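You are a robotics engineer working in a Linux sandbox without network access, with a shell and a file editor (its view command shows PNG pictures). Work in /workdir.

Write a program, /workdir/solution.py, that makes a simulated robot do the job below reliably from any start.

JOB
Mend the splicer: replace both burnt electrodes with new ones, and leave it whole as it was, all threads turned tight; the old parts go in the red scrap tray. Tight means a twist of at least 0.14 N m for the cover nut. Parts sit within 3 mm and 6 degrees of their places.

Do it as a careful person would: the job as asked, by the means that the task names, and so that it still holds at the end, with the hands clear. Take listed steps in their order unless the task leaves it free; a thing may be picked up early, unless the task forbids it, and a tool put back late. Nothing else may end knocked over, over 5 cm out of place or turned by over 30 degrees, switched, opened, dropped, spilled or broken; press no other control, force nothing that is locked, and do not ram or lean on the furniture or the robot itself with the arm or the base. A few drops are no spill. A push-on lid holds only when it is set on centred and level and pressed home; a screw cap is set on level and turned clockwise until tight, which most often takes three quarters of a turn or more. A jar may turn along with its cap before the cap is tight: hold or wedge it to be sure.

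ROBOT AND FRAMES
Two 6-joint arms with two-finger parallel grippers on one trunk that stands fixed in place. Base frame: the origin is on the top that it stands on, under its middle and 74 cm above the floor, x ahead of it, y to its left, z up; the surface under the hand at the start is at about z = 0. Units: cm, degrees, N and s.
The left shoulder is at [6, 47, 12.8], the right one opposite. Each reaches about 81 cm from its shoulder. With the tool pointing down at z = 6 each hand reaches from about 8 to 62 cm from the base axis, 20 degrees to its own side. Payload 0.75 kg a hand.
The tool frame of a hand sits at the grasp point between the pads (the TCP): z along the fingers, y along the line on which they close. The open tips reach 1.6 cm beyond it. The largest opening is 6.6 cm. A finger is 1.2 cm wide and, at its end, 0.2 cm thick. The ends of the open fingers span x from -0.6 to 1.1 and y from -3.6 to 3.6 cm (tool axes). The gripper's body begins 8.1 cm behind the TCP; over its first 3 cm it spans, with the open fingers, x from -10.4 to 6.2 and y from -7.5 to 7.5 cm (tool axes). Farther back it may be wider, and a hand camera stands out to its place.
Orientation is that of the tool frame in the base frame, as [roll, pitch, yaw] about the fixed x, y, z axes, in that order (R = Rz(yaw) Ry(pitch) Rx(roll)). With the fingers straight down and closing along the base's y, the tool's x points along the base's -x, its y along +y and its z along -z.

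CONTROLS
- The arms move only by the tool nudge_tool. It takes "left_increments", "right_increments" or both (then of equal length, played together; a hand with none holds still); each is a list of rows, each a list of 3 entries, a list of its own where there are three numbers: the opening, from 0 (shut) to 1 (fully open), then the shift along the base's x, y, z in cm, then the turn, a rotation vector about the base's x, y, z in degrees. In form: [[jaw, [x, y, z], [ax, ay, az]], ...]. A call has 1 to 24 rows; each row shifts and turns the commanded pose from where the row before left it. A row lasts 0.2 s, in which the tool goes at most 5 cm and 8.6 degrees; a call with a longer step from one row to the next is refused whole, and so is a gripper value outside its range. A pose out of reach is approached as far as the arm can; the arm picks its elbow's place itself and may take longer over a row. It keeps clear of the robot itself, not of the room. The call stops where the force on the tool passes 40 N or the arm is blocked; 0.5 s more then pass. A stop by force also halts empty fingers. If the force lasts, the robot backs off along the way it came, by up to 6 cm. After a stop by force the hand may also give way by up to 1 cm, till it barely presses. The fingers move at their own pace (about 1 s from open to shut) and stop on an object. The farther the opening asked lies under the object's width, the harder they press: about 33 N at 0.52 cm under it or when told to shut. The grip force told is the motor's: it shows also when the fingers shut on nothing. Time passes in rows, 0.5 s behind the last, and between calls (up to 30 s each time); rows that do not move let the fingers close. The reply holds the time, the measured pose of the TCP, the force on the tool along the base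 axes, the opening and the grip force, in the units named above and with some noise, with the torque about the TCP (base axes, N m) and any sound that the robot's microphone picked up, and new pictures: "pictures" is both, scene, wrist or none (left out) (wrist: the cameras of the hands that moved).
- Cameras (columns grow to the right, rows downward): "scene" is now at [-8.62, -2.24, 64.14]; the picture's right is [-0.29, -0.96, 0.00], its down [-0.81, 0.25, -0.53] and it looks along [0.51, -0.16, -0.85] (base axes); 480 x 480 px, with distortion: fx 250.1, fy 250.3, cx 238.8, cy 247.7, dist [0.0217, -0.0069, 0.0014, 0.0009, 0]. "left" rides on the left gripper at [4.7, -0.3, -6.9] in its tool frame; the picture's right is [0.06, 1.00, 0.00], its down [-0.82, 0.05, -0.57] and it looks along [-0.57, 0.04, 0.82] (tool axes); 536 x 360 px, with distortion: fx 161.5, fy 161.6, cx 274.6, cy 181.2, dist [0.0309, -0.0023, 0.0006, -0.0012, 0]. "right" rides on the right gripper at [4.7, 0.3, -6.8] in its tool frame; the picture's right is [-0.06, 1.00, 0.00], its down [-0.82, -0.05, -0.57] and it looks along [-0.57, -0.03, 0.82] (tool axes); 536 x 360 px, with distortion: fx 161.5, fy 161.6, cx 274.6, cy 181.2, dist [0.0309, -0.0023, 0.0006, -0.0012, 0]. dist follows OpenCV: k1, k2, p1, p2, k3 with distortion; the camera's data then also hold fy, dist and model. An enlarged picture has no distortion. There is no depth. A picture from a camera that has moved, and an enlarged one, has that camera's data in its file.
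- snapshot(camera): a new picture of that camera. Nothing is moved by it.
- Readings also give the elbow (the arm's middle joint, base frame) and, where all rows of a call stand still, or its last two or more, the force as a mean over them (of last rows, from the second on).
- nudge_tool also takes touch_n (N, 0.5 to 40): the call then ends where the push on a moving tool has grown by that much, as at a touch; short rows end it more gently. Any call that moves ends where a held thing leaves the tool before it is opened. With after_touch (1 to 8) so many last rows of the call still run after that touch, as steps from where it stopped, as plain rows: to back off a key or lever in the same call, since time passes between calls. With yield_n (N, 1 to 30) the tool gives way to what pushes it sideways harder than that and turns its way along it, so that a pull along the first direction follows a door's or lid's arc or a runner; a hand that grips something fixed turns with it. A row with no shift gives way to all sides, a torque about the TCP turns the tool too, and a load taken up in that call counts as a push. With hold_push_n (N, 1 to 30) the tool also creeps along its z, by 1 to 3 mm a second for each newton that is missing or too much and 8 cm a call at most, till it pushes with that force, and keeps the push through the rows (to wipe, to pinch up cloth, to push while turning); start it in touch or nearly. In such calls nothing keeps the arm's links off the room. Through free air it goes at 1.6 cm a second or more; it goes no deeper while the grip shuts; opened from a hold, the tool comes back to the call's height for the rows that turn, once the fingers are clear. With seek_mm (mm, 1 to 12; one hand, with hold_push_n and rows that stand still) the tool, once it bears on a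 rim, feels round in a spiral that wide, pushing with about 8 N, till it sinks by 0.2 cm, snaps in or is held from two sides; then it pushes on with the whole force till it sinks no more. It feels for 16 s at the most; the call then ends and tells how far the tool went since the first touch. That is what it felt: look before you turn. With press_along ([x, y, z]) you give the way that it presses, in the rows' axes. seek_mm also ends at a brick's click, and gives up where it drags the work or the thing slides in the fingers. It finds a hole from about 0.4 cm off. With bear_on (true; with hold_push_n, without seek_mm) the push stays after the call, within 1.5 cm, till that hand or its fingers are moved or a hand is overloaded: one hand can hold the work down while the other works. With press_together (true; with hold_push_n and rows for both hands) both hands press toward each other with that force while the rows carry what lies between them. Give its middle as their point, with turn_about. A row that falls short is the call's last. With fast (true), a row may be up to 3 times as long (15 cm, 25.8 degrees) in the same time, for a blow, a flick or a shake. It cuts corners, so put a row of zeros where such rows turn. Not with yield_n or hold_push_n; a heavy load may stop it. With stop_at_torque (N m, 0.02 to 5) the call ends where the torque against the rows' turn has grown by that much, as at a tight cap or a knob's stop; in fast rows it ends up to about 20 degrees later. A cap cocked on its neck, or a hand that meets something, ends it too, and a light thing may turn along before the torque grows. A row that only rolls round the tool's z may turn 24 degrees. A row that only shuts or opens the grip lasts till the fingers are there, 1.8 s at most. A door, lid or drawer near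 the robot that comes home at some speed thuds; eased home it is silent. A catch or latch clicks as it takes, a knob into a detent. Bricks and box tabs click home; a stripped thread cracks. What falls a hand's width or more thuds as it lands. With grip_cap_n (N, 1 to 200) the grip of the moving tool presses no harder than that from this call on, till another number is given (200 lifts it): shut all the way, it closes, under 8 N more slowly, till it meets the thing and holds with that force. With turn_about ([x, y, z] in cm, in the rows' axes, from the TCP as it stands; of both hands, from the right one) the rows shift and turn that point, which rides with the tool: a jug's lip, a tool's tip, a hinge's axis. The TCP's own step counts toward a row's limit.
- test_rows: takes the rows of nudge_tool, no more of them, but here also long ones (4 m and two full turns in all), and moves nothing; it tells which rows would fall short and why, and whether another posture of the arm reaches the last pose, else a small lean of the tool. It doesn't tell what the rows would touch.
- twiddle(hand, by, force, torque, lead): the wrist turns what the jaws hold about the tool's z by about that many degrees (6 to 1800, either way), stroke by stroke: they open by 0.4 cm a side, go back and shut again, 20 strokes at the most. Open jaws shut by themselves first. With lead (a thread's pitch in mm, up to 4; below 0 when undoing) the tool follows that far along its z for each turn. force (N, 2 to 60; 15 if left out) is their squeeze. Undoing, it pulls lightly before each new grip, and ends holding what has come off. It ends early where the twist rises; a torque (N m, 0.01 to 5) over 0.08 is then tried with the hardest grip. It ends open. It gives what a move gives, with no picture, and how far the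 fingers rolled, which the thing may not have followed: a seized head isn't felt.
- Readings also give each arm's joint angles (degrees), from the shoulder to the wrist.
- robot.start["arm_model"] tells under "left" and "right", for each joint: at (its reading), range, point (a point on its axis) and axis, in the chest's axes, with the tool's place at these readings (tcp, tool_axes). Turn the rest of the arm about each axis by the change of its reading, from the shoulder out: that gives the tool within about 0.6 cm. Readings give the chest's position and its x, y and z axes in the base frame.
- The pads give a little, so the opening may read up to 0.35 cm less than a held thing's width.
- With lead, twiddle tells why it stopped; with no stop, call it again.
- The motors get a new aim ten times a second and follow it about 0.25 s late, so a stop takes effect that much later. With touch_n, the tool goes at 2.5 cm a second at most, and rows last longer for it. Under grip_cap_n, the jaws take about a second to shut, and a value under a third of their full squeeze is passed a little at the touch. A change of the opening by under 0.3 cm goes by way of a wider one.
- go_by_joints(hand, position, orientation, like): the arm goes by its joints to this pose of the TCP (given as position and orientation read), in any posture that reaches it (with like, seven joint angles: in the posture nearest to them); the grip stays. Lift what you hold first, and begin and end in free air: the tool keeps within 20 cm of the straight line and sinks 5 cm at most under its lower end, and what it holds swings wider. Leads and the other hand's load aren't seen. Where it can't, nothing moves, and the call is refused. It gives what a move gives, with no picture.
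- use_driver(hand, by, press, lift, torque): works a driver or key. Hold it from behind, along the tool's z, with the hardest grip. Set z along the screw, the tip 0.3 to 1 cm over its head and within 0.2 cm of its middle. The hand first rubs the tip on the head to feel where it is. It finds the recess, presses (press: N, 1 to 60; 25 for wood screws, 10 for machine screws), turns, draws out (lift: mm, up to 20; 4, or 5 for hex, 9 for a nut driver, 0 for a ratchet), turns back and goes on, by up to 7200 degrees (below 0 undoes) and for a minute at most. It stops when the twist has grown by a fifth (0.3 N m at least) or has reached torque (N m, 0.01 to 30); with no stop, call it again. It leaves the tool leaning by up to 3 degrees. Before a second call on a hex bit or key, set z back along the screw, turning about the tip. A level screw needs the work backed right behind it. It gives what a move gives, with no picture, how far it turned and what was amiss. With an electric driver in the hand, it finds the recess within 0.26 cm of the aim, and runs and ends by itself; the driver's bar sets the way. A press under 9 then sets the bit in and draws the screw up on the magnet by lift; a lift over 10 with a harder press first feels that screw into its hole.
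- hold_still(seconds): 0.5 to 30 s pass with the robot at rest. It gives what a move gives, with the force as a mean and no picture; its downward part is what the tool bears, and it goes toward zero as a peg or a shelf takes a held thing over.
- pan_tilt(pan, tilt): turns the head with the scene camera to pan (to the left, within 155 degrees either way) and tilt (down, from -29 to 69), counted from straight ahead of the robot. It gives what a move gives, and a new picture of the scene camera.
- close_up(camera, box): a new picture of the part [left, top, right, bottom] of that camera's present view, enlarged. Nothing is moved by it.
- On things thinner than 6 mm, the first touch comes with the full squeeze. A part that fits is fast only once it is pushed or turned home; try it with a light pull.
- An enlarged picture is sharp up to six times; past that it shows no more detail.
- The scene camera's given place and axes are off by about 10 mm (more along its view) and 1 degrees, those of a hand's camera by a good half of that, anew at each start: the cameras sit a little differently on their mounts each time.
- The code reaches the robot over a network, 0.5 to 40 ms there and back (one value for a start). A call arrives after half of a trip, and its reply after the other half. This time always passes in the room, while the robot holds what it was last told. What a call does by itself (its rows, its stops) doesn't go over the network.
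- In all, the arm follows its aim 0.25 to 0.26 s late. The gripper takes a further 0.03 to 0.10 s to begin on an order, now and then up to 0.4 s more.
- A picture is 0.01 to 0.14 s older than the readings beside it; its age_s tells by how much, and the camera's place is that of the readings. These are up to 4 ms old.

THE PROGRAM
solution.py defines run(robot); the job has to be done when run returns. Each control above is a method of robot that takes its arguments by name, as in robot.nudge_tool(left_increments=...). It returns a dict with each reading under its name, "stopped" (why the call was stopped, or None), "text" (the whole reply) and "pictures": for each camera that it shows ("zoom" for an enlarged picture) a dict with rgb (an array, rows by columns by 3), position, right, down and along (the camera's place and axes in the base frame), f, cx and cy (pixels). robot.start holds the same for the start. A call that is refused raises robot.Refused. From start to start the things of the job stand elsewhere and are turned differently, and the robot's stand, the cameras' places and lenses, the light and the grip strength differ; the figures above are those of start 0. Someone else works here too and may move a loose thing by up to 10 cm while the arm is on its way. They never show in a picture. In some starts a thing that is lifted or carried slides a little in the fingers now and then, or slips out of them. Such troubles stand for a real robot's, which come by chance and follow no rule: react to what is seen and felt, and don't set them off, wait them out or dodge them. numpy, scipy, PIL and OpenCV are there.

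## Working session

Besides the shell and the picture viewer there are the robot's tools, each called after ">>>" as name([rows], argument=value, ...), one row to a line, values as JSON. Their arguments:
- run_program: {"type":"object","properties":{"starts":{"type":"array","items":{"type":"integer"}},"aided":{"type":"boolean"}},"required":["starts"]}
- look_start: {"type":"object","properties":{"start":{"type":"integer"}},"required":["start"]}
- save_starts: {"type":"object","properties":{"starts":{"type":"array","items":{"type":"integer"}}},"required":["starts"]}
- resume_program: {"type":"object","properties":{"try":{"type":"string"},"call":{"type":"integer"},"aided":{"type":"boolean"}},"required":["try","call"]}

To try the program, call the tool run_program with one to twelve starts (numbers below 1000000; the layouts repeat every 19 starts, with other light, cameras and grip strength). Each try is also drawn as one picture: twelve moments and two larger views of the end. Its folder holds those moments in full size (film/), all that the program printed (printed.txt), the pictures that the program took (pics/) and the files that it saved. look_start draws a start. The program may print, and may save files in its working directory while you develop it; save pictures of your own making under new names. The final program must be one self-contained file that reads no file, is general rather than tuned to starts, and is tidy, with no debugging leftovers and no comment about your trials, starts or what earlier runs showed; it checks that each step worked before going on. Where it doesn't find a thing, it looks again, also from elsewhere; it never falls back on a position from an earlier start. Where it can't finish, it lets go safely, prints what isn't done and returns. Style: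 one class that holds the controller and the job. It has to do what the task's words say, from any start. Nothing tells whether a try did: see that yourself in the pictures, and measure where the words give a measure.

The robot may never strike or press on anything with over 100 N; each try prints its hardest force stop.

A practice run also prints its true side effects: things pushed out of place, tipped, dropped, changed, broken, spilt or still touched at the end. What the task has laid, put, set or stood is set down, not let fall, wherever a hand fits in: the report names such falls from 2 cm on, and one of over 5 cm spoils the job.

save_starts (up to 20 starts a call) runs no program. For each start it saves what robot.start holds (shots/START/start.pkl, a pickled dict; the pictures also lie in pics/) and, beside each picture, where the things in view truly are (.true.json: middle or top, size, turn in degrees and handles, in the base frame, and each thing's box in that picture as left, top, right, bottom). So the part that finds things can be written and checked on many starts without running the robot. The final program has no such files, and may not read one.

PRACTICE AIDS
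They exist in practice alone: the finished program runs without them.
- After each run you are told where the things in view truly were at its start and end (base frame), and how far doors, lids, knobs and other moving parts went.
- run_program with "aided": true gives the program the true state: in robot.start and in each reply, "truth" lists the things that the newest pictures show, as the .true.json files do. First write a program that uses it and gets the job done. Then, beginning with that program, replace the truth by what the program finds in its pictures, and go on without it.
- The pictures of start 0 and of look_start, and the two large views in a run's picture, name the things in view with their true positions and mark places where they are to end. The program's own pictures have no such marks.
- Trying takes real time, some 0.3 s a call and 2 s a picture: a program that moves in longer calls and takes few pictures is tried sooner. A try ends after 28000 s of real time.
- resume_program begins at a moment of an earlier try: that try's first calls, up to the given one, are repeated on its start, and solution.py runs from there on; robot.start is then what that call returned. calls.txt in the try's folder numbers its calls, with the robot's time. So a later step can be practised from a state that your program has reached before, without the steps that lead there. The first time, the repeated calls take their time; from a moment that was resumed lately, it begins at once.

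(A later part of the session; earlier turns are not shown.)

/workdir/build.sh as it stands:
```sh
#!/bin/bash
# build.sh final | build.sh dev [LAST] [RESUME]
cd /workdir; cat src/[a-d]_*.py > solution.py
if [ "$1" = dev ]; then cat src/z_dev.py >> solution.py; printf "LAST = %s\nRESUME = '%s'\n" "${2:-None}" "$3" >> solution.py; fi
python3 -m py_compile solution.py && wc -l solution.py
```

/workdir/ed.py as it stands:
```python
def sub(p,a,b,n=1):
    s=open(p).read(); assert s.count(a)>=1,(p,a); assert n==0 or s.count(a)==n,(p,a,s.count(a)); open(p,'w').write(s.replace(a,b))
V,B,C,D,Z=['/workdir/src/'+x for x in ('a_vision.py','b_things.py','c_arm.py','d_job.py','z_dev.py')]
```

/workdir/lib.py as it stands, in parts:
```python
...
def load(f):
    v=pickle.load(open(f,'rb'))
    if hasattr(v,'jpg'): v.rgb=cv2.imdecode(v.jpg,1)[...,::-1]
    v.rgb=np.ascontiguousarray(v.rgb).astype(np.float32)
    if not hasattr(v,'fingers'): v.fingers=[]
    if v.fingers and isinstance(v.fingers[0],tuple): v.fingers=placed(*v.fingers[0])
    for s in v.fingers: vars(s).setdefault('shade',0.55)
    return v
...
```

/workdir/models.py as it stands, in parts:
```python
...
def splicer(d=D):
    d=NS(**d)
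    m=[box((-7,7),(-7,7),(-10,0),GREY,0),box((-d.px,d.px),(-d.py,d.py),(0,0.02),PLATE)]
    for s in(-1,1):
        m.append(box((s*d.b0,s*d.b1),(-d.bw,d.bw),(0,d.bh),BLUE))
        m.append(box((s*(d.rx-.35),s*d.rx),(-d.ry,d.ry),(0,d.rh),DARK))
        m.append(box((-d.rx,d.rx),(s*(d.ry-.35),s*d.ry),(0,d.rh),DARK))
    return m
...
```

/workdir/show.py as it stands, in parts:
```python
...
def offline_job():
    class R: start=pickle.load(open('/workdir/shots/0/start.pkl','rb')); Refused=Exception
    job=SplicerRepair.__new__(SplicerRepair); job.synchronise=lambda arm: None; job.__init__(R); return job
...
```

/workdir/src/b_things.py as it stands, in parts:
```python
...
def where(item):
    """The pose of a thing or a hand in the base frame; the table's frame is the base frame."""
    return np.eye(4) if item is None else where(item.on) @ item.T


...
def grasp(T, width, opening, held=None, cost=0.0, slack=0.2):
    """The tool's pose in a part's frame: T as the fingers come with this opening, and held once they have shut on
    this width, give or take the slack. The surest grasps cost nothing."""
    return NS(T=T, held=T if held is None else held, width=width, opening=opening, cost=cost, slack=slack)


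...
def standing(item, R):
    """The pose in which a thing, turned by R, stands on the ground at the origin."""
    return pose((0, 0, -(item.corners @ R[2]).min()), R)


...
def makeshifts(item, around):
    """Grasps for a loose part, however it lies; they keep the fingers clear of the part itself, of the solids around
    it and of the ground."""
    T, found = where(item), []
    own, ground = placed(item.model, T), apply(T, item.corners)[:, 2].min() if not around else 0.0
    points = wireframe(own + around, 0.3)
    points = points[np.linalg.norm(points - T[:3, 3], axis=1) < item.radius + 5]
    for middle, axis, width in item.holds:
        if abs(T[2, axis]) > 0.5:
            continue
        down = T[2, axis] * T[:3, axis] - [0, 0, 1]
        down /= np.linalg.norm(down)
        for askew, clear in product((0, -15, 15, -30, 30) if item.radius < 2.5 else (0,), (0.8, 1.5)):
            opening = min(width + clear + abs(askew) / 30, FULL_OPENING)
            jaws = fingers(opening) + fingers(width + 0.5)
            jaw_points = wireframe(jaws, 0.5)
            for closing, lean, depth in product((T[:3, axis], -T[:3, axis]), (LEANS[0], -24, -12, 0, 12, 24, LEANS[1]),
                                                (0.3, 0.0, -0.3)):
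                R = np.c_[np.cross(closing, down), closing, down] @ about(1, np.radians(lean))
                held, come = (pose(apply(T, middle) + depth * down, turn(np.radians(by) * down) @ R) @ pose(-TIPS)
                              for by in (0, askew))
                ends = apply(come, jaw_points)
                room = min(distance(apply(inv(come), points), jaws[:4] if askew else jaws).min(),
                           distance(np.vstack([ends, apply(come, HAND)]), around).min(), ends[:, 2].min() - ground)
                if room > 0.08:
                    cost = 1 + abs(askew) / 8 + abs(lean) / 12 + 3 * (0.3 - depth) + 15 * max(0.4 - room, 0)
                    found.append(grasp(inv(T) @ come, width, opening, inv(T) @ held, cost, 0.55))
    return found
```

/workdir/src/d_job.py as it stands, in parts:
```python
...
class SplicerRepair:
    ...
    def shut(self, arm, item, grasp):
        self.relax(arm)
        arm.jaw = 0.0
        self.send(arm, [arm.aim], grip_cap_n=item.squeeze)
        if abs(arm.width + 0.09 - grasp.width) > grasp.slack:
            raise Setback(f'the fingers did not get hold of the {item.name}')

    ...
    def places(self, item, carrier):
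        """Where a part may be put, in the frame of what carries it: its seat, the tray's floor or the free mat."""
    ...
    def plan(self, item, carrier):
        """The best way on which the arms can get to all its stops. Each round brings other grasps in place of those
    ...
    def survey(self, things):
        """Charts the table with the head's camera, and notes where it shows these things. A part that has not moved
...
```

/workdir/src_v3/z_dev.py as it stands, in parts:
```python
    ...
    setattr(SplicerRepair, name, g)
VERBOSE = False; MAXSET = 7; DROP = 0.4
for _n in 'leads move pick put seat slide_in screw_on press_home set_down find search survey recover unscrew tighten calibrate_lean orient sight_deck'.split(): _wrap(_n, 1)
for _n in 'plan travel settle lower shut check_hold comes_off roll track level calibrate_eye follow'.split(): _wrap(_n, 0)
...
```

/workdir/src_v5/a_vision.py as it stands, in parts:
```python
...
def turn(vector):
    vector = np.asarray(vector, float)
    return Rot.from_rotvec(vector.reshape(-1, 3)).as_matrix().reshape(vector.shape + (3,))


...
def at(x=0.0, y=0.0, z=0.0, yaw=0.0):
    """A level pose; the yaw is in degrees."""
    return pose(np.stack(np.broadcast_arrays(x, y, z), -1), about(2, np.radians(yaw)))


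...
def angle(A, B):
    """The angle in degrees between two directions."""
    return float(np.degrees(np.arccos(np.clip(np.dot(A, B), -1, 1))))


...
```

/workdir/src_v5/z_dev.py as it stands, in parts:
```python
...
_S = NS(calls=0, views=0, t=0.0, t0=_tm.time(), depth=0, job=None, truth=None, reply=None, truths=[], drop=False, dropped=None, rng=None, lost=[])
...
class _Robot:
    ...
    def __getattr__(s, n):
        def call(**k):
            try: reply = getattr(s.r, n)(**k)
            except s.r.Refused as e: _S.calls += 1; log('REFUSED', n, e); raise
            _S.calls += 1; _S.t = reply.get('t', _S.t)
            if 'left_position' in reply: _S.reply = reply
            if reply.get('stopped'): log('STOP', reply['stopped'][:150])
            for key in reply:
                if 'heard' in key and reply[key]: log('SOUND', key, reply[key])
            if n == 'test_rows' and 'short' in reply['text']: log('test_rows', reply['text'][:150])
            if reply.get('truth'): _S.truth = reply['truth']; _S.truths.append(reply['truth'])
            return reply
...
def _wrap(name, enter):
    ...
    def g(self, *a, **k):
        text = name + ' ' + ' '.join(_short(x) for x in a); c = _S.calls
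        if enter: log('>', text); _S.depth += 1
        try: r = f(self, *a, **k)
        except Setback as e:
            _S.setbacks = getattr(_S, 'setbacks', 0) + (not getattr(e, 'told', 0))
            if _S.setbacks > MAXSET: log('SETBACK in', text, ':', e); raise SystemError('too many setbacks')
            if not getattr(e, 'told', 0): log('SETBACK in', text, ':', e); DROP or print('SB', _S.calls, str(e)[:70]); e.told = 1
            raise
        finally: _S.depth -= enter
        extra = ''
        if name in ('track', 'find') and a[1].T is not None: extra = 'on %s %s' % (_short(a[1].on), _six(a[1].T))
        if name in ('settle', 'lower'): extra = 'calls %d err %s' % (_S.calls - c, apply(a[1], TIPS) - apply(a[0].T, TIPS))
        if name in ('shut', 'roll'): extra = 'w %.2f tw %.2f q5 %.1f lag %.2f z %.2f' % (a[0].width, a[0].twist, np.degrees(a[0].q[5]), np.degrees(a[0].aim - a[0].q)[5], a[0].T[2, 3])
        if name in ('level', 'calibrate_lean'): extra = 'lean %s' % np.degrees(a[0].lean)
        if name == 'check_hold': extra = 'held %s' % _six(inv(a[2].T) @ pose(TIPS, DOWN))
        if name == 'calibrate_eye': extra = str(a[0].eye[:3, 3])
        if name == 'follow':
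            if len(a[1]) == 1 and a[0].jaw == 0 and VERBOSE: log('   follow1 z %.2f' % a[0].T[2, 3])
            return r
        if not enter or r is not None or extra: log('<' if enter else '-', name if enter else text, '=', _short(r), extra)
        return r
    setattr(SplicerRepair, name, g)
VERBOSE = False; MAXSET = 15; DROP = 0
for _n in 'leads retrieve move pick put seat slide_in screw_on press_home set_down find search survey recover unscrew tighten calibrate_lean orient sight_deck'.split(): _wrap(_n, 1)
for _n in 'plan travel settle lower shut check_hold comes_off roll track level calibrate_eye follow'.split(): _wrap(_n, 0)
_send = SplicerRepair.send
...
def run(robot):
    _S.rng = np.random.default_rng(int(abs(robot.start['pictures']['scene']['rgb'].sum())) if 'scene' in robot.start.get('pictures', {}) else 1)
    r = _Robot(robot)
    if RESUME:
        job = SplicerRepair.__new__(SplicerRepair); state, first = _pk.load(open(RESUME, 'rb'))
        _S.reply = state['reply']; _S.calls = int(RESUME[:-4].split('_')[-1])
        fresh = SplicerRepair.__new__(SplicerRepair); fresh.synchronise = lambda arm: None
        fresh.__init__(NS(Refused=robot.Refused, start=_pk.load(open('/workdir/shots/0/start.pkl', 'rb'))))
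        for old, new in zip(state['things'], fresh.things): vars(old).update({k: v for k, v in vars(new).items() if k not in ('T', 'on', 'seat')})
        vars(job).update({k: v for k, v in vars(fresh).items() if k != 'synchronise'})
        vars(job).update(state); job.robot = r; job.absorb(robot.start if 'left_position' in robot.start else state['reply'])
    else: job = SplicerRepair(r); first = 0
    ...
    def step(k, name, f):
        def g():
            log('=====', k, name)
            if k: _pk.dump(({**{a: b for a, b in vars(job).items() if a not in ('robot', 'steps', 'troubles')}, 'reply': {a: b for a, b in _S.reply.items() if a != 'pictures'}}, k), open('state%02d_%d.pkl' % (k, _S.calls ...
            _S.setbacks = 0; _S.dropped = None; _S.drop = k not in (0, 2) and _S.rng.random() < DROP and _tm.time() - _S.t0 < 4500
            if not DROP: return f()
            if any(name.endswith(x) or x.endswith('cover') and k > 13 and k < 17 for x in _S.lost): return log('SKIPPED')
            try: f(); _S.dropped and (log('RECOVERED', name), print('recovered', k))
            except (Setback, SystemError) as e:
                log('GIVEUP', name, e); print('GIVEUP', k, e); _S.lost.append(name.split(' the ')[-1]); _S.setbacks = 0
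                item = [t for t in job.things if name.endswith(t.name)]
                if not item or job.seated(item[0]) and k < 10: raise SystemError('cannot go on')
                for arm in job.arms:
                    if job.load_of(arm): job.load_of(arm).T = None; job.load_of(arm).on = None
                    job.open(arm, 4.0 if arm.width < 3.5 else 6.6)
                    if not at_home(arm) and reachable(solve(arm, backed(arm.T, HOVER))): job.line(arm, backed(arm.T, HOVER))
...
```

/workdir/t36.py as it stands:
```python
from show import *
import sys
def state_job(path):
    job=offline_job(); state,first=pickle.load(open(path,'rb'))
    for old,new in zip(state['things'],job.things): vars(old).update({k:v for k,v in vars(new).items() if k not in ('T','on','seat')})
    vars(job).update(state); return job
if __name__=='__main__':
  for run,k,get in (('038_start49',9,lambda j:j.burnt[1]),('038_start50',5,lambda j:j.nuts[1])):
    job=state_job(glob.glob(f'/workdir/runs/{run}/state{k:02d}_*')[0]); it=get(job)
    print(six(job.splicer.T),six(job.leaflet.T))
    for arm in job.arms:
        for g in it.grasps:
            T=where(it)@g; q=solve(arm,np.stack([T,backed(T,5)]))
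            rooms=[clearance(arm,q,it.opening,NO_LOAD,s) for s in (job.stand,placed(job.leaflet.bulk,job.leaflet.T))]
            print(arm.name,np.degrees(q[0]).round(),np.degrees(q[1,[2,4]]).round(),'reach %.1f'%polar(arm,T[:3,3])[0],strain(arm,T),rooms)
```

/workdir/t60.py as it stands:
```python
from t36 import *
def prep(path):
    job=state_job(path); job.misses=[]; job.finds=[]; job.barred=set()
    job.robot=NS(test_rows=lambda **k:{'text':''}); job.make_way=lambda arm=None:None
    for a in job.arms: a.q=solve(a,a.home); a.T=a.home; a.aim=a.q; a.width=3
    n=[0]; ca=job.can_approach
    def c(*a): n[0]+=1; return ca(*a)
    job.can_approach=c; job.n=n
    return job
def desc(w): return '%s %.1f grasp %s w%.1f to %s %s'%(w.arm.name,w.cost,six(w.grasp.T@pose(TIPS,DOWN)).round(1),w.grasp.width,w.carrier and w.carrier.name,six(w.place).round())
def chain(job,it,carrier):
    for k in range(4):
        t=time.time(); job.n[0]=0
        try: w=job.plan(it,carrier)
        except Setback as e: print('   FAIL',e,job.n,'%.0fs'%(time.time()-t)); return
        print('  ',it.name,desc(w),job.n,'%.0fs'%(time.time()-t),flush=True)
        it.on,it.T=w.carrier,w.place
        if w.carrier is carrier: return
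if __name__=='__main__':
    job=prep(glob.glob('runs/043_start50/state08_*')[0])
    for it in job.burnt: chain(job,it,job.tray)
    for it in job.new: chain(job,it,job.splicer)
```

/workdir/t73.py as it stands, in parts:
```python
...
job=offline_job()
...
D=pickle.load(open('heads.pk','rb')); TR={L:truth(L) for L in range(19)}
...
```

View /workdir/pics/m40.png

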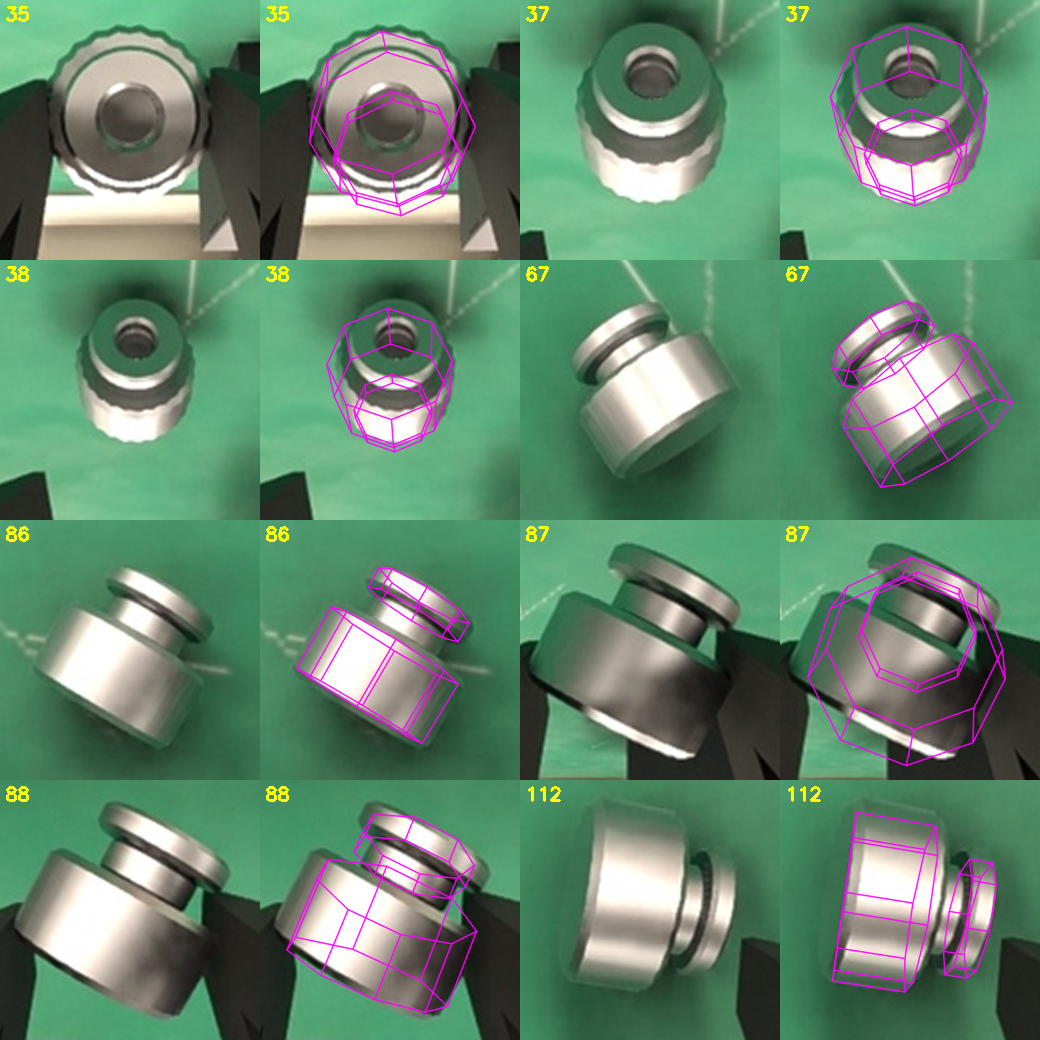

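```bash
cd /workdir && python3 - <<'E'
from ed import *
sub(B,'''        for askew, clear in product((0, -15, 15, -30, 30) if item.radius < 2.5 else (0,), (0.8, 1.5)):''','''        for askew, clear in product((0, -15, 15, -30, 30) if aligns else (0,), (0.8, 1.5)):''')
sub(B,'''    it and of the ground."""
    T, found = where(item), []
''','''    it and of the ground. A small block may be taken askew, since it turns into line as the fingers shut."""
    T, found, aligns = where(item), [], item.radius < 2.5 and item.turns
''')
E
cat > t77.py <<'E'
from t60 import *
rng=np.random.default_rng(int(sys.argv[1])); t0=time.time()
for k in range(30):
    if time.time()-t0>150: break
    run=rng.choice(sorted(glob.glob('runs/046_start*/state14_*'))); job=prep(run); it=job.nuts[0]
    S=job.places(it,None)[:,:3,3]; S=S[(np.linalg.norm(S[:,:2]-where(it)[:2,3],axis=1)<14)|(np.linalg.norm(S[:,:2]-job.splicer.T[:2,3],axis=1)<16)]
    p=S[rng.integers(len(S))]; r=rng.integers(1,5); it.on=None; it.T=at(p[0],p[1],0,rng.uniform(0,360))@standing(it,it.rests[r])
    line='%s rest %d at %s:'%(run[9:16],r,p[:2])
    for hop in range(5):
        try: w=job.plan(it,job.splicer)
        except Setback as e: line+=' FAIL'; break
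        line+=' %s %.0f w%.1f tilt %.0f;'%(w.arm.name[0],w.cost,w.grasp.width,angle(w.place[:3,2],(0,0,1)))
        it.on,it.T=w.carrier,w.place
        if w.carrier is job.splicer: break
        rest=min(it.rests,key=lambda R:angle(R[2],it.T[2,:3])); up=it.T[:3,:3]@rest[2]; ax=np.cross(up,[0,0,1]); R=turn(ax/max(np.linalg.norm(ax),1e-9)*np.radians(angle(up,(0,0,1))))@it.T[:3,:3]
        it.T=at(*it.T[:2,3])@standing(it,R)
    print(line,flush=True)
E
(timeout 300 python3 t77.py 0 > o0.txt 2>&1 & timeout 300 python3 t77.py 1 > o1.txt 2>&1; wait); cat o0.txt o1.txt
```

```text
start91 rest 3 at [ 21. -19.]: r 18 w2.1 tilt 8; r 1 w2.1 tilt 0;
start84 rest 1 at [ 9. 17.]: l 42 w2.1 tilt 114; l 27 w2.1 tilt 67; l 14 w2.1 tilt 20; l 1 w2.1 tilt 0;
start88 rest 3 at [ 57. -43.]: r 21 w2.1 tilt 1; r 2 w2.1 tilt 0;
start88 rest 3 at [ 54. -43.]: r 19 w2.1 tilt 20; r 2 w2.1 tilt 0;
start84 rest 3 at [42. 23.]: l 14 w2.1 tilt 8; l 1 w2.1 tilt 0;
start81 rest 1 at [ 3. 26.]: l 40 w2.1 tilt 103; l 25 w2.1 tilt 24; l 1 w2.1 tilt 0;
start91 rest 1 at [ 12. -31.]: r 41 w2.1 tilt 103; r 27 w2.1 tilt 67; r 13 w2.1 tilt 1; r 1 w2.1 tilt 0;
start91 rest 2 at [  9. -10.]: r 39 w1.8 tilt 90; r 33 w2.1 tilt 90; r 15 w2.1 tilt 13; r 1 w2.1 tilt 0;
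start86 rest 4 at [ 9. 11.]: l 33 w1.8 tilt 67; l 18 w2.1 tilt 1; l 0 w2.1 tilt 0;
start92 rest 4 at [ 27. -46.]: r 17 w2.1 tilt 13; r 0 w2.1 tilt 0;
start91 rest 2 at [ 18. -37.]: r 24 w2.1 tilt 13; r 1 w2.1 tilt 0;
start90 rest 3 at [ 51. -40.]: r 22 w2.1 tilt 20; r 1 w2.1 tilt 0;
start91 rest 4 at [ 24. -19.]: r 17 w2.1 tilt 24; r 1 w2.1 tilt 0;
start87 rest 4 at [  0. -10.]: r 35 w1.8 tilt 67; r 15 w2.1 tilt 8; r 1 w2.1 tilt 0;
start82 rest 4 at [ 45. -52.]: r 18 w2.1 tilt 13; r 1 w2.1 tilt 0;
start82 rest 1 at [ 54. -37.]: r 44 w2.1 tilt 103; r 24 w2.1 tilt 24; r 0 w2.1 tilt 0;
start81 rest 1 at [ 9. -7.]: l 385 w2.1 tilt 180; l 39 w2.1 tilt 103; l 22 w2.1 tilt 24; l 1 w2.1 tilt 0;
start84 rest 4 at [12. 17.]: l 21 w2.1 tilt 13; l 2 w2.1 tilt 0;
start82 rest 2 at [ 51. -40.]: r 20 w2.1 tilt 24; r 1 w2.1 tilt 0;
```

```bash
cd /workdir && python3 - <<'E'
from ed import *
sub(Z,"""        def call(**k):
""","""        def call(**k):
            if DROP and _tm.time() - _S.t0 > 3700: raise TimeoutError('dev time limit')
""")
sub(Z,"""_S.drop = k not in (0, 2) and _S.rng.random() < DROP and _tm.time() - _S.t0 < 4500""","""_S.drop = k not in (0, 2) and (k >= 10) == _S.late and _S.rng.random() < DROP * (1.3 if _S.late else 1) and _tm.time() - _S.t0 < 3300""")
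sub(Z,"""    r = _Robot(robot)
""","""    r = _Robot(robot); _S.late = _S.rng.random() < .5
""")
sub(Z,"DROP = 0\n","DROP = 0.4\n")
sub(Z,"'plan travel settle lower shut check_hold comes_off roll track level calibrate_eye follow'","'plan travel settle lower shut check_hold comes_off roll track level calibrate_eye calibrate_head follow'")
sub(Z,"""        if name == 'calibrate_eye': extra""","""        if name == 'calibrate_head': extra = str(self.head.T[:3, 3])
        if name == 'calibrate_eye': extra""")
E
./build.sh dev && cat > t78.py <<'E'
from t73 import *
run,f=D[3]; v=load(f); job=offline_job()
pic=dict(rgb=v.rgb,f=v.f,cx=v.c[0],cy=v.c[1],position=v.T[:3,3],right=v.T[:3,0],down=v.T[:3,1],along=v.T[:3,2])
job.robot=NS(pan_tilt=lambda **k:{'pictures':{'scene':pic}},close_up=lambda **k:{'pictures':{'zoom':pic}}); job.make_way=lambda arm=None:None
job.survey([]); print(six(v.T),six(job.head.T),six(job.leaflet.T))
E
python3 t78.py
```

```text
2023 solution.py
[  -9.87   -0.     62.81 -115.65  115.69  -21.7 ] [  -9.76   -0.44   63.26 -114.8   116.69  -22.46] [ 48.  -10.5   0.    0.    0.  -82.5]
```

>>> run_program(starts=[70,71,72,73,74,75,76,77,78,79,80,88], aided=true)

```text
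start 70: the program ran to its end; ended at 1801 s after 1381 calls; force stops 0; side effects: none; picture: runs/048_start70/film.png
truly, at the start (base frame, cm): splicer body middle [20.6, 5.6, 6.3], turned -81.0 degrees; new electrode middle [8.6, -8.2, 0.6], turned -4.0 degrees; new electrode middle [25.9, -25.8, 0.6], turned -52.0 degrees; wind hood middle [20.7, 5.6, 12.9], turned -81.0 degrees; red scrap tray top [18.9, -13.2, 0.4], turned -160.0 degrees; leaflet middle [48.6, -12.7, 13.3], turned -87.0 degrees; red scrap tray middle [18.9, -13.2, 1.3], turned -160.0 degrees; electrode holder middle [6.0, -23.5, 0.5], turned -90.0 degrees
truly, at the end (base frame, cm): splicer body middle [20.5, 5.7, 6.3], turned -82.0 degrees; new electrode middle [18.8, 5.4, 10.6], turned -81.0 degrees; wind hood middle [20.6, 5.7, 12.9], turned -82.0 degrees; burnt electrode middle [21.8, -13.5, 1.0], turned 140.0 degrees; burnt electrode middle [15.8, -14.9, 1.0], turned 170.0 degrees; red scrap tray top [18.9, -13.2, 0.4], turned -160.0 degrees; leaflet middle [48.6, -12.7, 13.3], turned -87.0 degrees
recovered 10
recovered 11
The first cover nut is tight at 0.19 N m.
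The second cover nut is tight at 0.20 N m.
recovered 16

start 71: the program ran to its end; ended at 2358 s after 1722 calls; force stops 0; side effects: none; picture: runs/048_start71/film.png
truly, at the start (base frame, cm): splicer body middle [17.5, -4.0, 6.3], turned -106.0 degrees; new electrode middle [11.1, -30.6, 0.6], turned -115.0 degrees; new electrode middle [2.6, -14.0, 0.6], turned 47.0 degrees; wind hood middle [17.6, -4.0, 12.9], turned -106.0 degrees; red scrap tray top [19.5, -27.0, 0.4], turned -90.0 degrees; red scrap tray middle [19.5, -27.0, 1.3], turned -90.0 degrees; leaflet middle [44.2, -3.7, 13.3], turned -108.0 degrees; electrode holder middle [6.0, -23.5, 0.5], turned -90.0 degrees
truly, at the end (base frame, cm): splicer body middle [17.5, -4.0, 6.3], turned -106.0 degrees; new electrode middle [19.4, -4.6, 10.6], turned 74.0 degrees; electrode cover middle [15.0, -3.3, 10.8], turned -106.0 degrees; new electrode middle [15.8, -3.5, 10.6], turned -107.0 degrees; electrode cover middle [20.2, -4.8, 10.8], turned 73.0 degrees; mirror bridge middle [17.8, -3.1, 12.2], turned -106.0 degrees; cover nut middle [14.5, -5.0, 12.6], turned 68.0 degrees; cover nut middle [19.7, -6.5, 12.6], turned 100.0 degrees; wind hood middle [20.0, -25.7, 4.1], turned 106.0 degrees; red scrap tray top [19.5, -27.0, 0.4], turned -90.0 degrees; leaflet middle [45.1, -3.4, 13.3], turned -106.0 degrees; electrode holder middle [6.0, -23.5, 0.5], turned -90.0 degrees; red scrap tray middle [19.5, -27.0, 1.3], turned -90.0 degrees
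recovered 12
recovered 13
The first cover nut is tight at 0.24 N m.
recovered 14
The second cover nut is tight at 0.21 N m.
recovered 16
                         ~~~^^^^^^^^^^^^^^^^^
  File "solution.py", line 1070, in go
    path = self.route(arm, goal)
  File "solution.py", line 1062, in route
    verdict = self.robot.test_rows(**{arm.name + '_increments': as_rows(arm, aims, (50, 120, 120))})['text']
              ~~~~~~~~~~~~~~~~~~~~^^^^^^^^^^^^^^^^^^^^^^^^^^^^^^^^^^^^^^^^^^^^^^^^^^^^^^^^^^^^^^^^^^
  File "solution.py", line 1877, in call
    if DROP and _tm.time() - _S.t0 > 3700: raise TimeoutError('dev time limit')
                                           ^^^^^^^^^^^^^^^^^^^^^^^^^^^^^^^^^^^^
TimeoutError: dev time limit

start 72: the program ran to its end; ended at 2210 s after 1706 calls; force stops 0; side effects: none; picture: runs/048_start72/film.png
truly, at the start (base frame, cm): splicer body middle [21.1, -2.4, 6.3], turned 144.0 degrees; new electrode middle [30.3, 33.9, 0.6], turned -155.0 degrees; new electrode middle [31.6, 24.7, 0.6], turned -6.0 degrees; wind hood middle [21.1, -2.4, 12.9], turned 144.0 degrees; red scrap tray top [10.5, 27.0, 0.4], turned 90.0 degrees; electrode holder middle [24.0, 23.5, 0.5], turned 90.0 degrees; red scrap tray middle [10.5, 27.0, 1.3], turned 90.0 degrees
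truly, at the end (base frame, cm): splicer body middle [21.1, -2.4, 6.3], turned 144.0 degrees; new electrode middle [20.0, -3.9, 10.6], turned -57.0 degrees; electrode cover middle [-5.9, -25.0, 0.9], turned 180.0 degrees; new electrode middle [22.2, -1.0, 10.6], turned 144.0 degrees; electrode cover middle [19.5, -4.6, 10.9], turned 144.0 degrees; mirror bridge middle [31.2, -21.9, 0.5], turned -180.0 degrees; cover nut middle [5.4, 10.6, 0.9], turned -80.0 degrees; cover nut middle [21.2, -25.0, 0.9], turned 90.0 degrees; wind hood middle [9.1, -19.1, 2.9], turned 90.0 degrees; burnt electrode middle [11.1, 28.5, 1.0], turned 91.0 degrees; burnt electrode middle [9.4, 23.7, 1.0], turned 91.0 degrees; red scrap tray top [10.5, 27.0, 0.4], turned 90.0 degrees; electrode holder middle [24.0, 23.5, 0.5], turned 90.0 degrees; red scrap tray middle [10.5, 27.0, 1.3], turned 90.0 degrees
recovered 10
eply = self.listen(self.robot.close_up(camera=arm.name if arm else 'scene',
                        ~~~~~~~~~~~~~~~~~~~^^^^^^^^^^^^^^^^^^^^^^^^^^^^^^^^^^^^^
                                            box=np.r_[middle - half, middle + half].astype(int).tolist()))
                                            ^^^^^^^^^^^^^^^^^^^^^^^^^^^^^^^^^^^^^^^^^^^^^^^^^^^^^^^^^^^^^
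  File "solution.py", line 1877, in call
    if DROP and _tm.time() - _S.t0 > 3700: raise TimeoutError('dev time limit')
                                           ^^^^^^^^^^^^^^^^^^^^^^^^^^^^^^^^^^^^
TimeoutError: dev time limit

start 73: the program ran to its end; ended at 2154 s after 1630 calls; force stops 0; side effects: none; picture: runs/048_start73/film.png
truly, at the start (base frame, cm): splicer body middle [19.1, -13.3, 6.3], turned 60.0 degrees; new electrode middle [2.2, 9.3, 0.6], turned 27.0 degrees; new electrode middle [13.5, 3.0, 0.6], turned 81.0 degrees; wind hood middle [19.0, -13.3, 12.9], turned 60.0 degrees; red scrap tray top [5.5, 22.0, 0.4], turned 90.0 degrees; electrode holder middle [19.0, 18.5, 0.5], turned 90.0 degrees
truly, at the end (base frame, cm): splicer body middle [19.0, -13.3, 6.3], turned 60.0 degrees; new electrode middle [20.5, -14.2, 10.6], turned 60.0 degrees; electrode cover middle [21.3, -14.6, 10.8], turned 60.0 degrees; new electrode middle [17.3, -12.3, 10.6], turned -119.0 degrees; electrode cover middle [16.6, -11.9, 10.8], turned 60.0 degrees; mirror bridge middle [18.5, -14.1, 12.2], turned 60.0 degrees; cover nut middle [22.1, -13.1, 12.6], turned -27.0 degrees; cover nut middle [17.4, -10.4, 12.6], turned -27.0 degrees; wind hood middle [-21.0, -30.8, 2.9], turned 89.0 degrees; burnt electrode middle [6.0, 25.4, 1.0], turned -60.0 degrees; burnt electrode middle [6.8, 20.4, 1.0], turned -92.0 degrees; red scrap tray top [5.5, 21.9, 0.4], turned 90.0 degrees; leaflet middle [-24.7, 7.2, 13.3], turned 94.0 degrees
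recovered 1
recovered 3
recovered 8
The first cover nut is tight at 0.20 N m.
The second cover nut is tight at 0.21 N m.
^^^^^^^^^
  File "solution.py", line 1934, in _send2
    try: return _send(self, arm, aims, **k)
                ~~~~~^^^^^^^^^^^^^^^^^^^^^^
  File "solution.py", line 921, in send
    reply = self.absorb(self.robot.nudge_tool(**{arm.name + '_increments': chunk}, **options))
                        ~~~~~~~~~~~~~~~~~~~~~^^^^^^^^^^^^^^^^^^^^^^^^^^^^^^^^^^^^^^^^^^^^^^^^
  File "solution.py", line 1877, in call
    if DROP and _tm.time() - _S.t0 > 3700: raise TimeoutError('dev time limit')
                                           ^^^^^^^^^^^^^^^^^^^^^^^^^^^^^^^^^^^^
TimeoutError: dev time limit

start 74: the program ran to its end; ended at 2368 s after 1952 calls; force stops 0; side effects: none; picture: runs/048_start74/film.png
truly, at the start (base frame, cm): splicer body middle [16.8, -2.6, 6.3], turned 106.0 degrees; new electrode middle [17.2, 29.9, 0.6], turned 63.0 degrees; new electrode middle [12.1, 27.4, 0.6], turned 163.0 degrees; wind hood middle [16.7, -2.6, 12.9], turned 106.0 degrees; red scrap tray top [6.6, 16.1, 0.4], turned -115.0 degrees; electrode holder middle [19.0, 18.5, 0.5], turned 90.0 degrees; red scrap tray middle [6.6, 16.1, 1.3], turned -115.0 degrees
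truly, at the end (base frame, cm): splicer body middle [16.8, -2.6, 6.3], turned 106.0 degrees; new electrode middle [17.2, 29.9, 0.6], turned 63.0 degrees; electrode cover middle [19.3, -1.9, 10.9], turned 106.0 degrees; new electrode middle [12.1, 27.4, 0.6], turned 163.0 degrees; electrode cover middle [14.1, -3.3, 10.9], turned 106.0 degrees; mirror bridge middle [16.9, -3.5, 12.2], turned 106.0 degrees; cover nut middle [18.8, -0.1, 12.6], turned 106.0 degrees; cover nut middle [13.6, -1.6, 12.6], turned 106.0 degrees; wind hood middle [25.7, -24.2, 2.9], turned -59.0 degrees; red scrap tray top [6.6, 16.1, 0.4], turned -115.0 degrees
peer
    if goal is not None and self.route(arm, goal) is not None:
                            ~~~~~~~~~~^^^^^^^^^^^
  File "solution.py", line 1062, in route
    verdict = self.robot.test_rows(**{arm.name + '_increments': as_rows(arm, aims, (50, 120, 120))})['text']
              ~~~~~~~~~~~~~~~~~~~~^^^^^^^^^^^^^^^^^^^^^^^^^^^^^^^^^^^^^^^^^^^^^^^^^^^^^^^^^^^^^^^^^^
  File "solution.py", line 1877, in call
    if DROP and _tm.time() - _S.t0 > 3700: raise TimeoutError('dev time limit')
                                           ^^^^^^^^^^^^^^^^^^^^^^^^^^^^^^^^^^^^
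TimeoutError: dev time limit

start 75: the program ran to its end; ended at 1604 s after 1212 calls; force stops 0; side effects: none; picture: runs/048_start75/film.png
truly, at the start (base frame, cm): splicer body middle [15.8, -7.4, 6.3], turned -65.0 degrees; new electrode middle [3.3, -33.1, 0.6], turned 0.0 degrees; new electrode middle [6.7, 7.3, 0.6], turned 63.0 degrees; wind hood middle [15.9, -7.4, 12.9], turned -65.0 degrees; red scrap tray top [19.5, -27.0, 0.4], turned -90.0 degrees; red scrap tray middle [19.5, -27.0, 1.3], turned -90.0 degrees; leaflet middle [48.6, -8.6, 13.3], turned -82.0 degrees
truly, at the end (base frame, cm): splicer body middle [15.9, -7.5, 6.3], turned -67.0 degrees; wind hood middle [16.0, -7.5, 12.9], turned -67.0 degrees; burnt electrode middle [19.2, -30.3, 1.0], turned -120.0 degrees; burnt electrode middle [18.7, -26.2, 1.0], turned 60.0 degrees; red scrap tray top [19.5, -26.9, 0.4], turned -90.0 degrees; red scrap tray middle [19.5, -26.9, 1.3], turned -90.0 degrees
recovered 5
recovered 7
The first cover nut is tight at 0.21 N m.
The second cover nut is tight at 0.20 N m.

start 76: the program ran to its end; ended at 2036 s after 1539 calls; force stops 0; side effects: none; picture: runs/048_start76/film.png
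truly, at the start (base frame, cm): splicer body middle [18.7, 2.2, 6.3], turned -89.0 degrees; new electrode middle [11.6, -15.7, 0.6], turned -150.0 degrees; new electrode middle [24.8, -9.0, 0.6], turned -50.0 degrees; wind hood middle [18.8, 2.2, 12.9], turned -89.0 degrees; red scrap tray top [19.5, -27.0, 0.4], turned -90.0 degrees; leaflet middle [39.8, -12.6, 13.3], turned -91.0 degrees; red scrap tray middle [19.5, -27.0, 1.3], turned -90.0 degrees; electrode holder middle [6.0, -23.5, 0.5], turned -90.0 degrees
truly, at the end (base frame, cm): splicer body middle [18.7, 2.3, 6.3], turned -89.0 degrees; wind hood middle [18.8, 2.3, 12.9], turned -89.0 degrees; burnt electrode middle [19.2, -30.5, 1.0], turned -120.0 degrees; burnt electrode middle [20.2, -25.1, 1.0], turned 60.0 degrees; red scrap tray top [19.5, -27.0, 0.4], turned -90.0 degrees; red scrap tray middle [19.5, -27.0, 1.3], turned -90.0 degrees; leaflet middle [39.8, -12.6, 13.3], turned -91.0 degrees
recovered 12
recovered 13
The first cover nut is tight at 0.23 N m.
The second cover nut is tight at 0.21 N m.
recovered 15
recovered 16
recovered 17

start 77: the program ran to its end; ended at 2137 s after 1547 calls; force stops 0; side effects: none; picture: runs/048_start77/film.png
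truly, at the start (base frame, cm): splicer body middle [19.3, -7.7, 6.3], turned -99.0 degrees; new electrode middle [8.0, -19.5, 0.6], turned -98.0 degrees; new electrode middle [2.2, -11.0, 0.6], turned 139.0 degrees; wind hood middle [19.4, -7.7, 12.9], turned -99.0 degrees; red scrap tray top [18.5, -27.0, 0.4], turned -76.0 degrees; red scrap tray middle [18.5, -27.0, 1.3], turned -76.0 degrees; leaflet middle [43.8, -5.0, 13.3], turned -94.0 degrees; electrode holder middle [6.0, -28.5, 0.5], turned -90.0 degrees
truly, at the end (base frame, cm): splicer body middle [19.3, -7.7, 6.3], turned -99.0 degrees; wind hood middle [19.4, -7.7, 12.9], turned -98.0 degrees; burnt electrode middle [16.9, -23.9, 1.0], turned 105.0 degrees; burnt electrode middle [18.5, -28.9, 1.0], turned 44.0 degrees; red scrap tray top [18.5, -26.9, 0.4], turned -76.0 degrees; red scrap tray middle [18.5, -26.9, 1.3], turned -76.0 degrees
recovered 10
recovered 11
recovered 12
recovered 13
The first cover nut is tight at 0.22 N m.
recovered 14
The second cover nut is tight at 0.18 N m.

start 78: the program ran to its end; ended at 1920 s after 1173 calls; force stops 0; side effects: none; picture: runs/048_start78/film.png
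truly, at the start (base frame, cm): splicer body middle [15.5, -3.4, 6.3], turned -88.0 degrees; new electrode middle [8.1, -21.6, 1.2], turned 24.0 degrees; new electrode middle [6.9, -35.0, 0.6], turned 37.0 degrees; wind hood middle [15.6, -3.4, 12.9], turned -88.0 degrees; red scrap tray top [19.5, -27.0, 0.4], turned -90.0 degrees; red scrap tray middle [19.5, -27.0, 1.3], turned -90.0 degrees; leaflet middle [44.7, -5.6, 13.3], turned -84.0 degrees; electrode holder middle [5.5, -23.2, 0.5], turned -57.0 degrees
truly, at the end (base frame, cm): splicer body middle [15.5, -3.5, 6.3], turned -88.0 degrees; new electrode middle [8.1, -21.6, 1.2], turned 24.0 degrees; electrode cover middle [13.6, 13.8, 0.9], turned 173.0 degrees; new electrode middle [-0.8, -40.6, 0.6], turned 58.0 degrees; electrode cover middle [51.2, -43.1, 0.9], turned 4.0 degrees; mirror bridge middle [30.1, -54.2, 0.5], turned -86.0 degrees; cover nut middle [42.2, -52.2, 0.9], turned -32.0 degrees; cover nut middle [29.8, -21.7, 0.9], turned 143.0 degrees; wind hood middle [35.9, -39.9, 2.9], turned -177.0 degrees; burnt electrode middle [19.1, -30.3, 1.0], turned -119.0 degrees; burnt electrode middle [19.2, -24.5, 1.0], turned 82.0 degrees; red scrap tray top [19.5, -27.0, 0.4], turned -90.0 degrees; red scrap tray middle [19.5, -27.0, 1.3], turned -90.0 degrees
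recovered 4
recovered 7
recovered 8
eply = self.listen(self.robot.close_up(camera=arm.name if arm else 'scene',
                        ~~~~~~~~~~~~~~~~~~~^^^^^^^^^^^^^^^^^^^^^^^^^^^^^^^^^^^^^
                                            box=np.r_[middle - half, middle + half].astype(int).tolist()))
                                            ^^^^^^^^^^^^^^^^^^^^^^^^^^^^^^^^^^^^^^^^^^^^^^^^^^^^^^^^^^^^^
  File "solution.py", line 1877, in call
    if DROP and _tm.time() - _S.t0 > 3700: raise TimeoutError('dev time limit')
                                           ^^^^^^^^^^^^^^^^^^^^^^^^^^^^^^^^^^^^
TimeoutError: dev time limit

start 79: the program ran to its end; ended at 2105 s after 1434 calls; force stops 0; side effects: mend cover on the floor; picture: runs/048_start79/film.png
truly, at the start (base frame, cm): splicer body middle [15.3, -5.4, 6.3], turned 83.0 degrees; new electrode middle [27.2, 27.4, 0.6], turned 71.0 degrees; new electrode middle [6.9, 8.1, 1.2], turned 104.0 degrees; wind hood middle [15.2, -5.4, 12.9], turned 83.0 degrees; red scrap tray top [5.5, 22.0, 0.4], turned 90.0 degrees; electrode holder middle [10.8, 8.8, 0.5], turned 87.0 degrees; red scrap tray middle [5.5, 22.0, 1.3], turned 90.0 degrees
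truly, at the end (base frame, cm): splicer body middle [15.4, -5.4, 6.3], turned 83.0 degrees; new electrode middle [13.4, -5.2, 10.6], turned -98.0 degrees; mirror bridge middle [0.4, -21.6, 0.5], turned -179.0 degrees; cover nut middle [-6.1, -24.2, 0.9], turned 71.0 degrees; cover nut middle [-12.8, -27.7, 0.9], turned -26.0 degrees; wind hood middle [15.3, -5.4, 12.9], turned 82.0 degrees; burnt electrode middle [5.0, 18.5, 1.0], turned 57.0 degrees; burnt electrode middle [5.3, 24.7, 1.0], turned -93.0 degrees; red scrap tray top [5.5, 22.0, 0.4], turned 90.0 degrees
recovered 4
recovered 5
GIVEUP 7 lost
recovered 9

start 80: the program ran to its end; ended at 2334 s after 1698 calls; force stops 0; side effects: none; picture: runs/048_start80/film.png
truly, at the start (base frame, cm): splicer body middle [16.2, 5.2, 6.3], turned -75.0 degrees; new electrode middle [-2.0, -34.3, 0.6], turned 149.0 degrees; new electrode middle [-7.2, -25.6, 0.6], turned 25.0 degrees; wind hood middle [16.3, 5.3, 12.9], turned -75.0 degrees; red scrap tray top [15.5, -18.3, 0.4], turned 62.0 degrees; leaflet middle [40.3, 0.1, 13.3], turned -94.0 degrees; red scrap tray middle [15.5, -18.3, 1.3], turned 62.0 degrees; electrode holder middle [1.0, -23.5, 0.5], turned -90.0 degrees
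truly, at the end (base frame, cm): splicer body middle [16.3, 5.3, 6.3], turned -74.0 degrees; wind hood middle [16.4, 5.3, 12.9], turned -74.0 degrees; burnt electrode middle [17.8, -16.0, 1.0], turned -120.0 degrees; burnt electrode middle [14.0, -20.3, 1.0], turned -89.0 degrees; red scrap tray top [15.5, -18.3, 0.4], turned 62.0 degrees
recovered 12
recovered 13
The first cover nut is tight at 0.21 N m.
recovered 14
The second cover nut is tight at 0.23 N m.
recovered 15
recovered 16
recovered 17

start 88: the program ran to its end; ended at 2221 s after 1675 calls; force stops 0; side effects: none; picture: runs/048_start88/film.png
truly, at the start (base frame, cm): splicer body middle [41.1, -13.4, 6.3], turned 101.0 degrees; new electrode middle [40.5, 10.7, 0.6], turned -1.0 degrees; new electrode middle [48.2, 9.7, 0.6], turned 50.0 degrees; wind hood middle [41.0, -13.5, 12.9], turned 101.0 degrees; red scrap tray top [35.5, 22.0, 0.4], turned 90.0 degrees; leaflet middle [17.4, -14.3, 13.3], turned 86.0 degrees; red scrap tray middle [35.5, 22.0, 1.3], turned 90.0 degrees; electrode holder middle [49.0, 18.5, 0.5], turned 90.0 degrees
truly, at the end (base frame, cm): splicer body middle [40.5, -13.1, 6.3], turned 106.0 degrees; new electrode middle [38.6, -13.7, 10.6], turned -74.0 degrees; new electrode middle [42.1, -12.6, 10.6], turned 107.0 degrees; wind hood middle [40.4, -13.2, 12.9], turned 106.0 degrees; burnt electrode middle [37.0, 19.7, 1.0], turned 0.0 degrees; burnt electrode middle [34.0, 24.1, 1.0], turned 31.0 degrees; red scrap tray top [35.5, 22.0, 0.4], turned 90.0 degrees; red scrap tray middle [35.5, 22.0, 1.3], turned 90.0 degrees; leaflet middle [17.4, -14.3, 13.3], turned 86.0 degrees
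recovered 12
recovered 13
The first cover nut is tight at 0.20 N m.
recovered 14
The second cover nut is tight at 0.19 N m.
```

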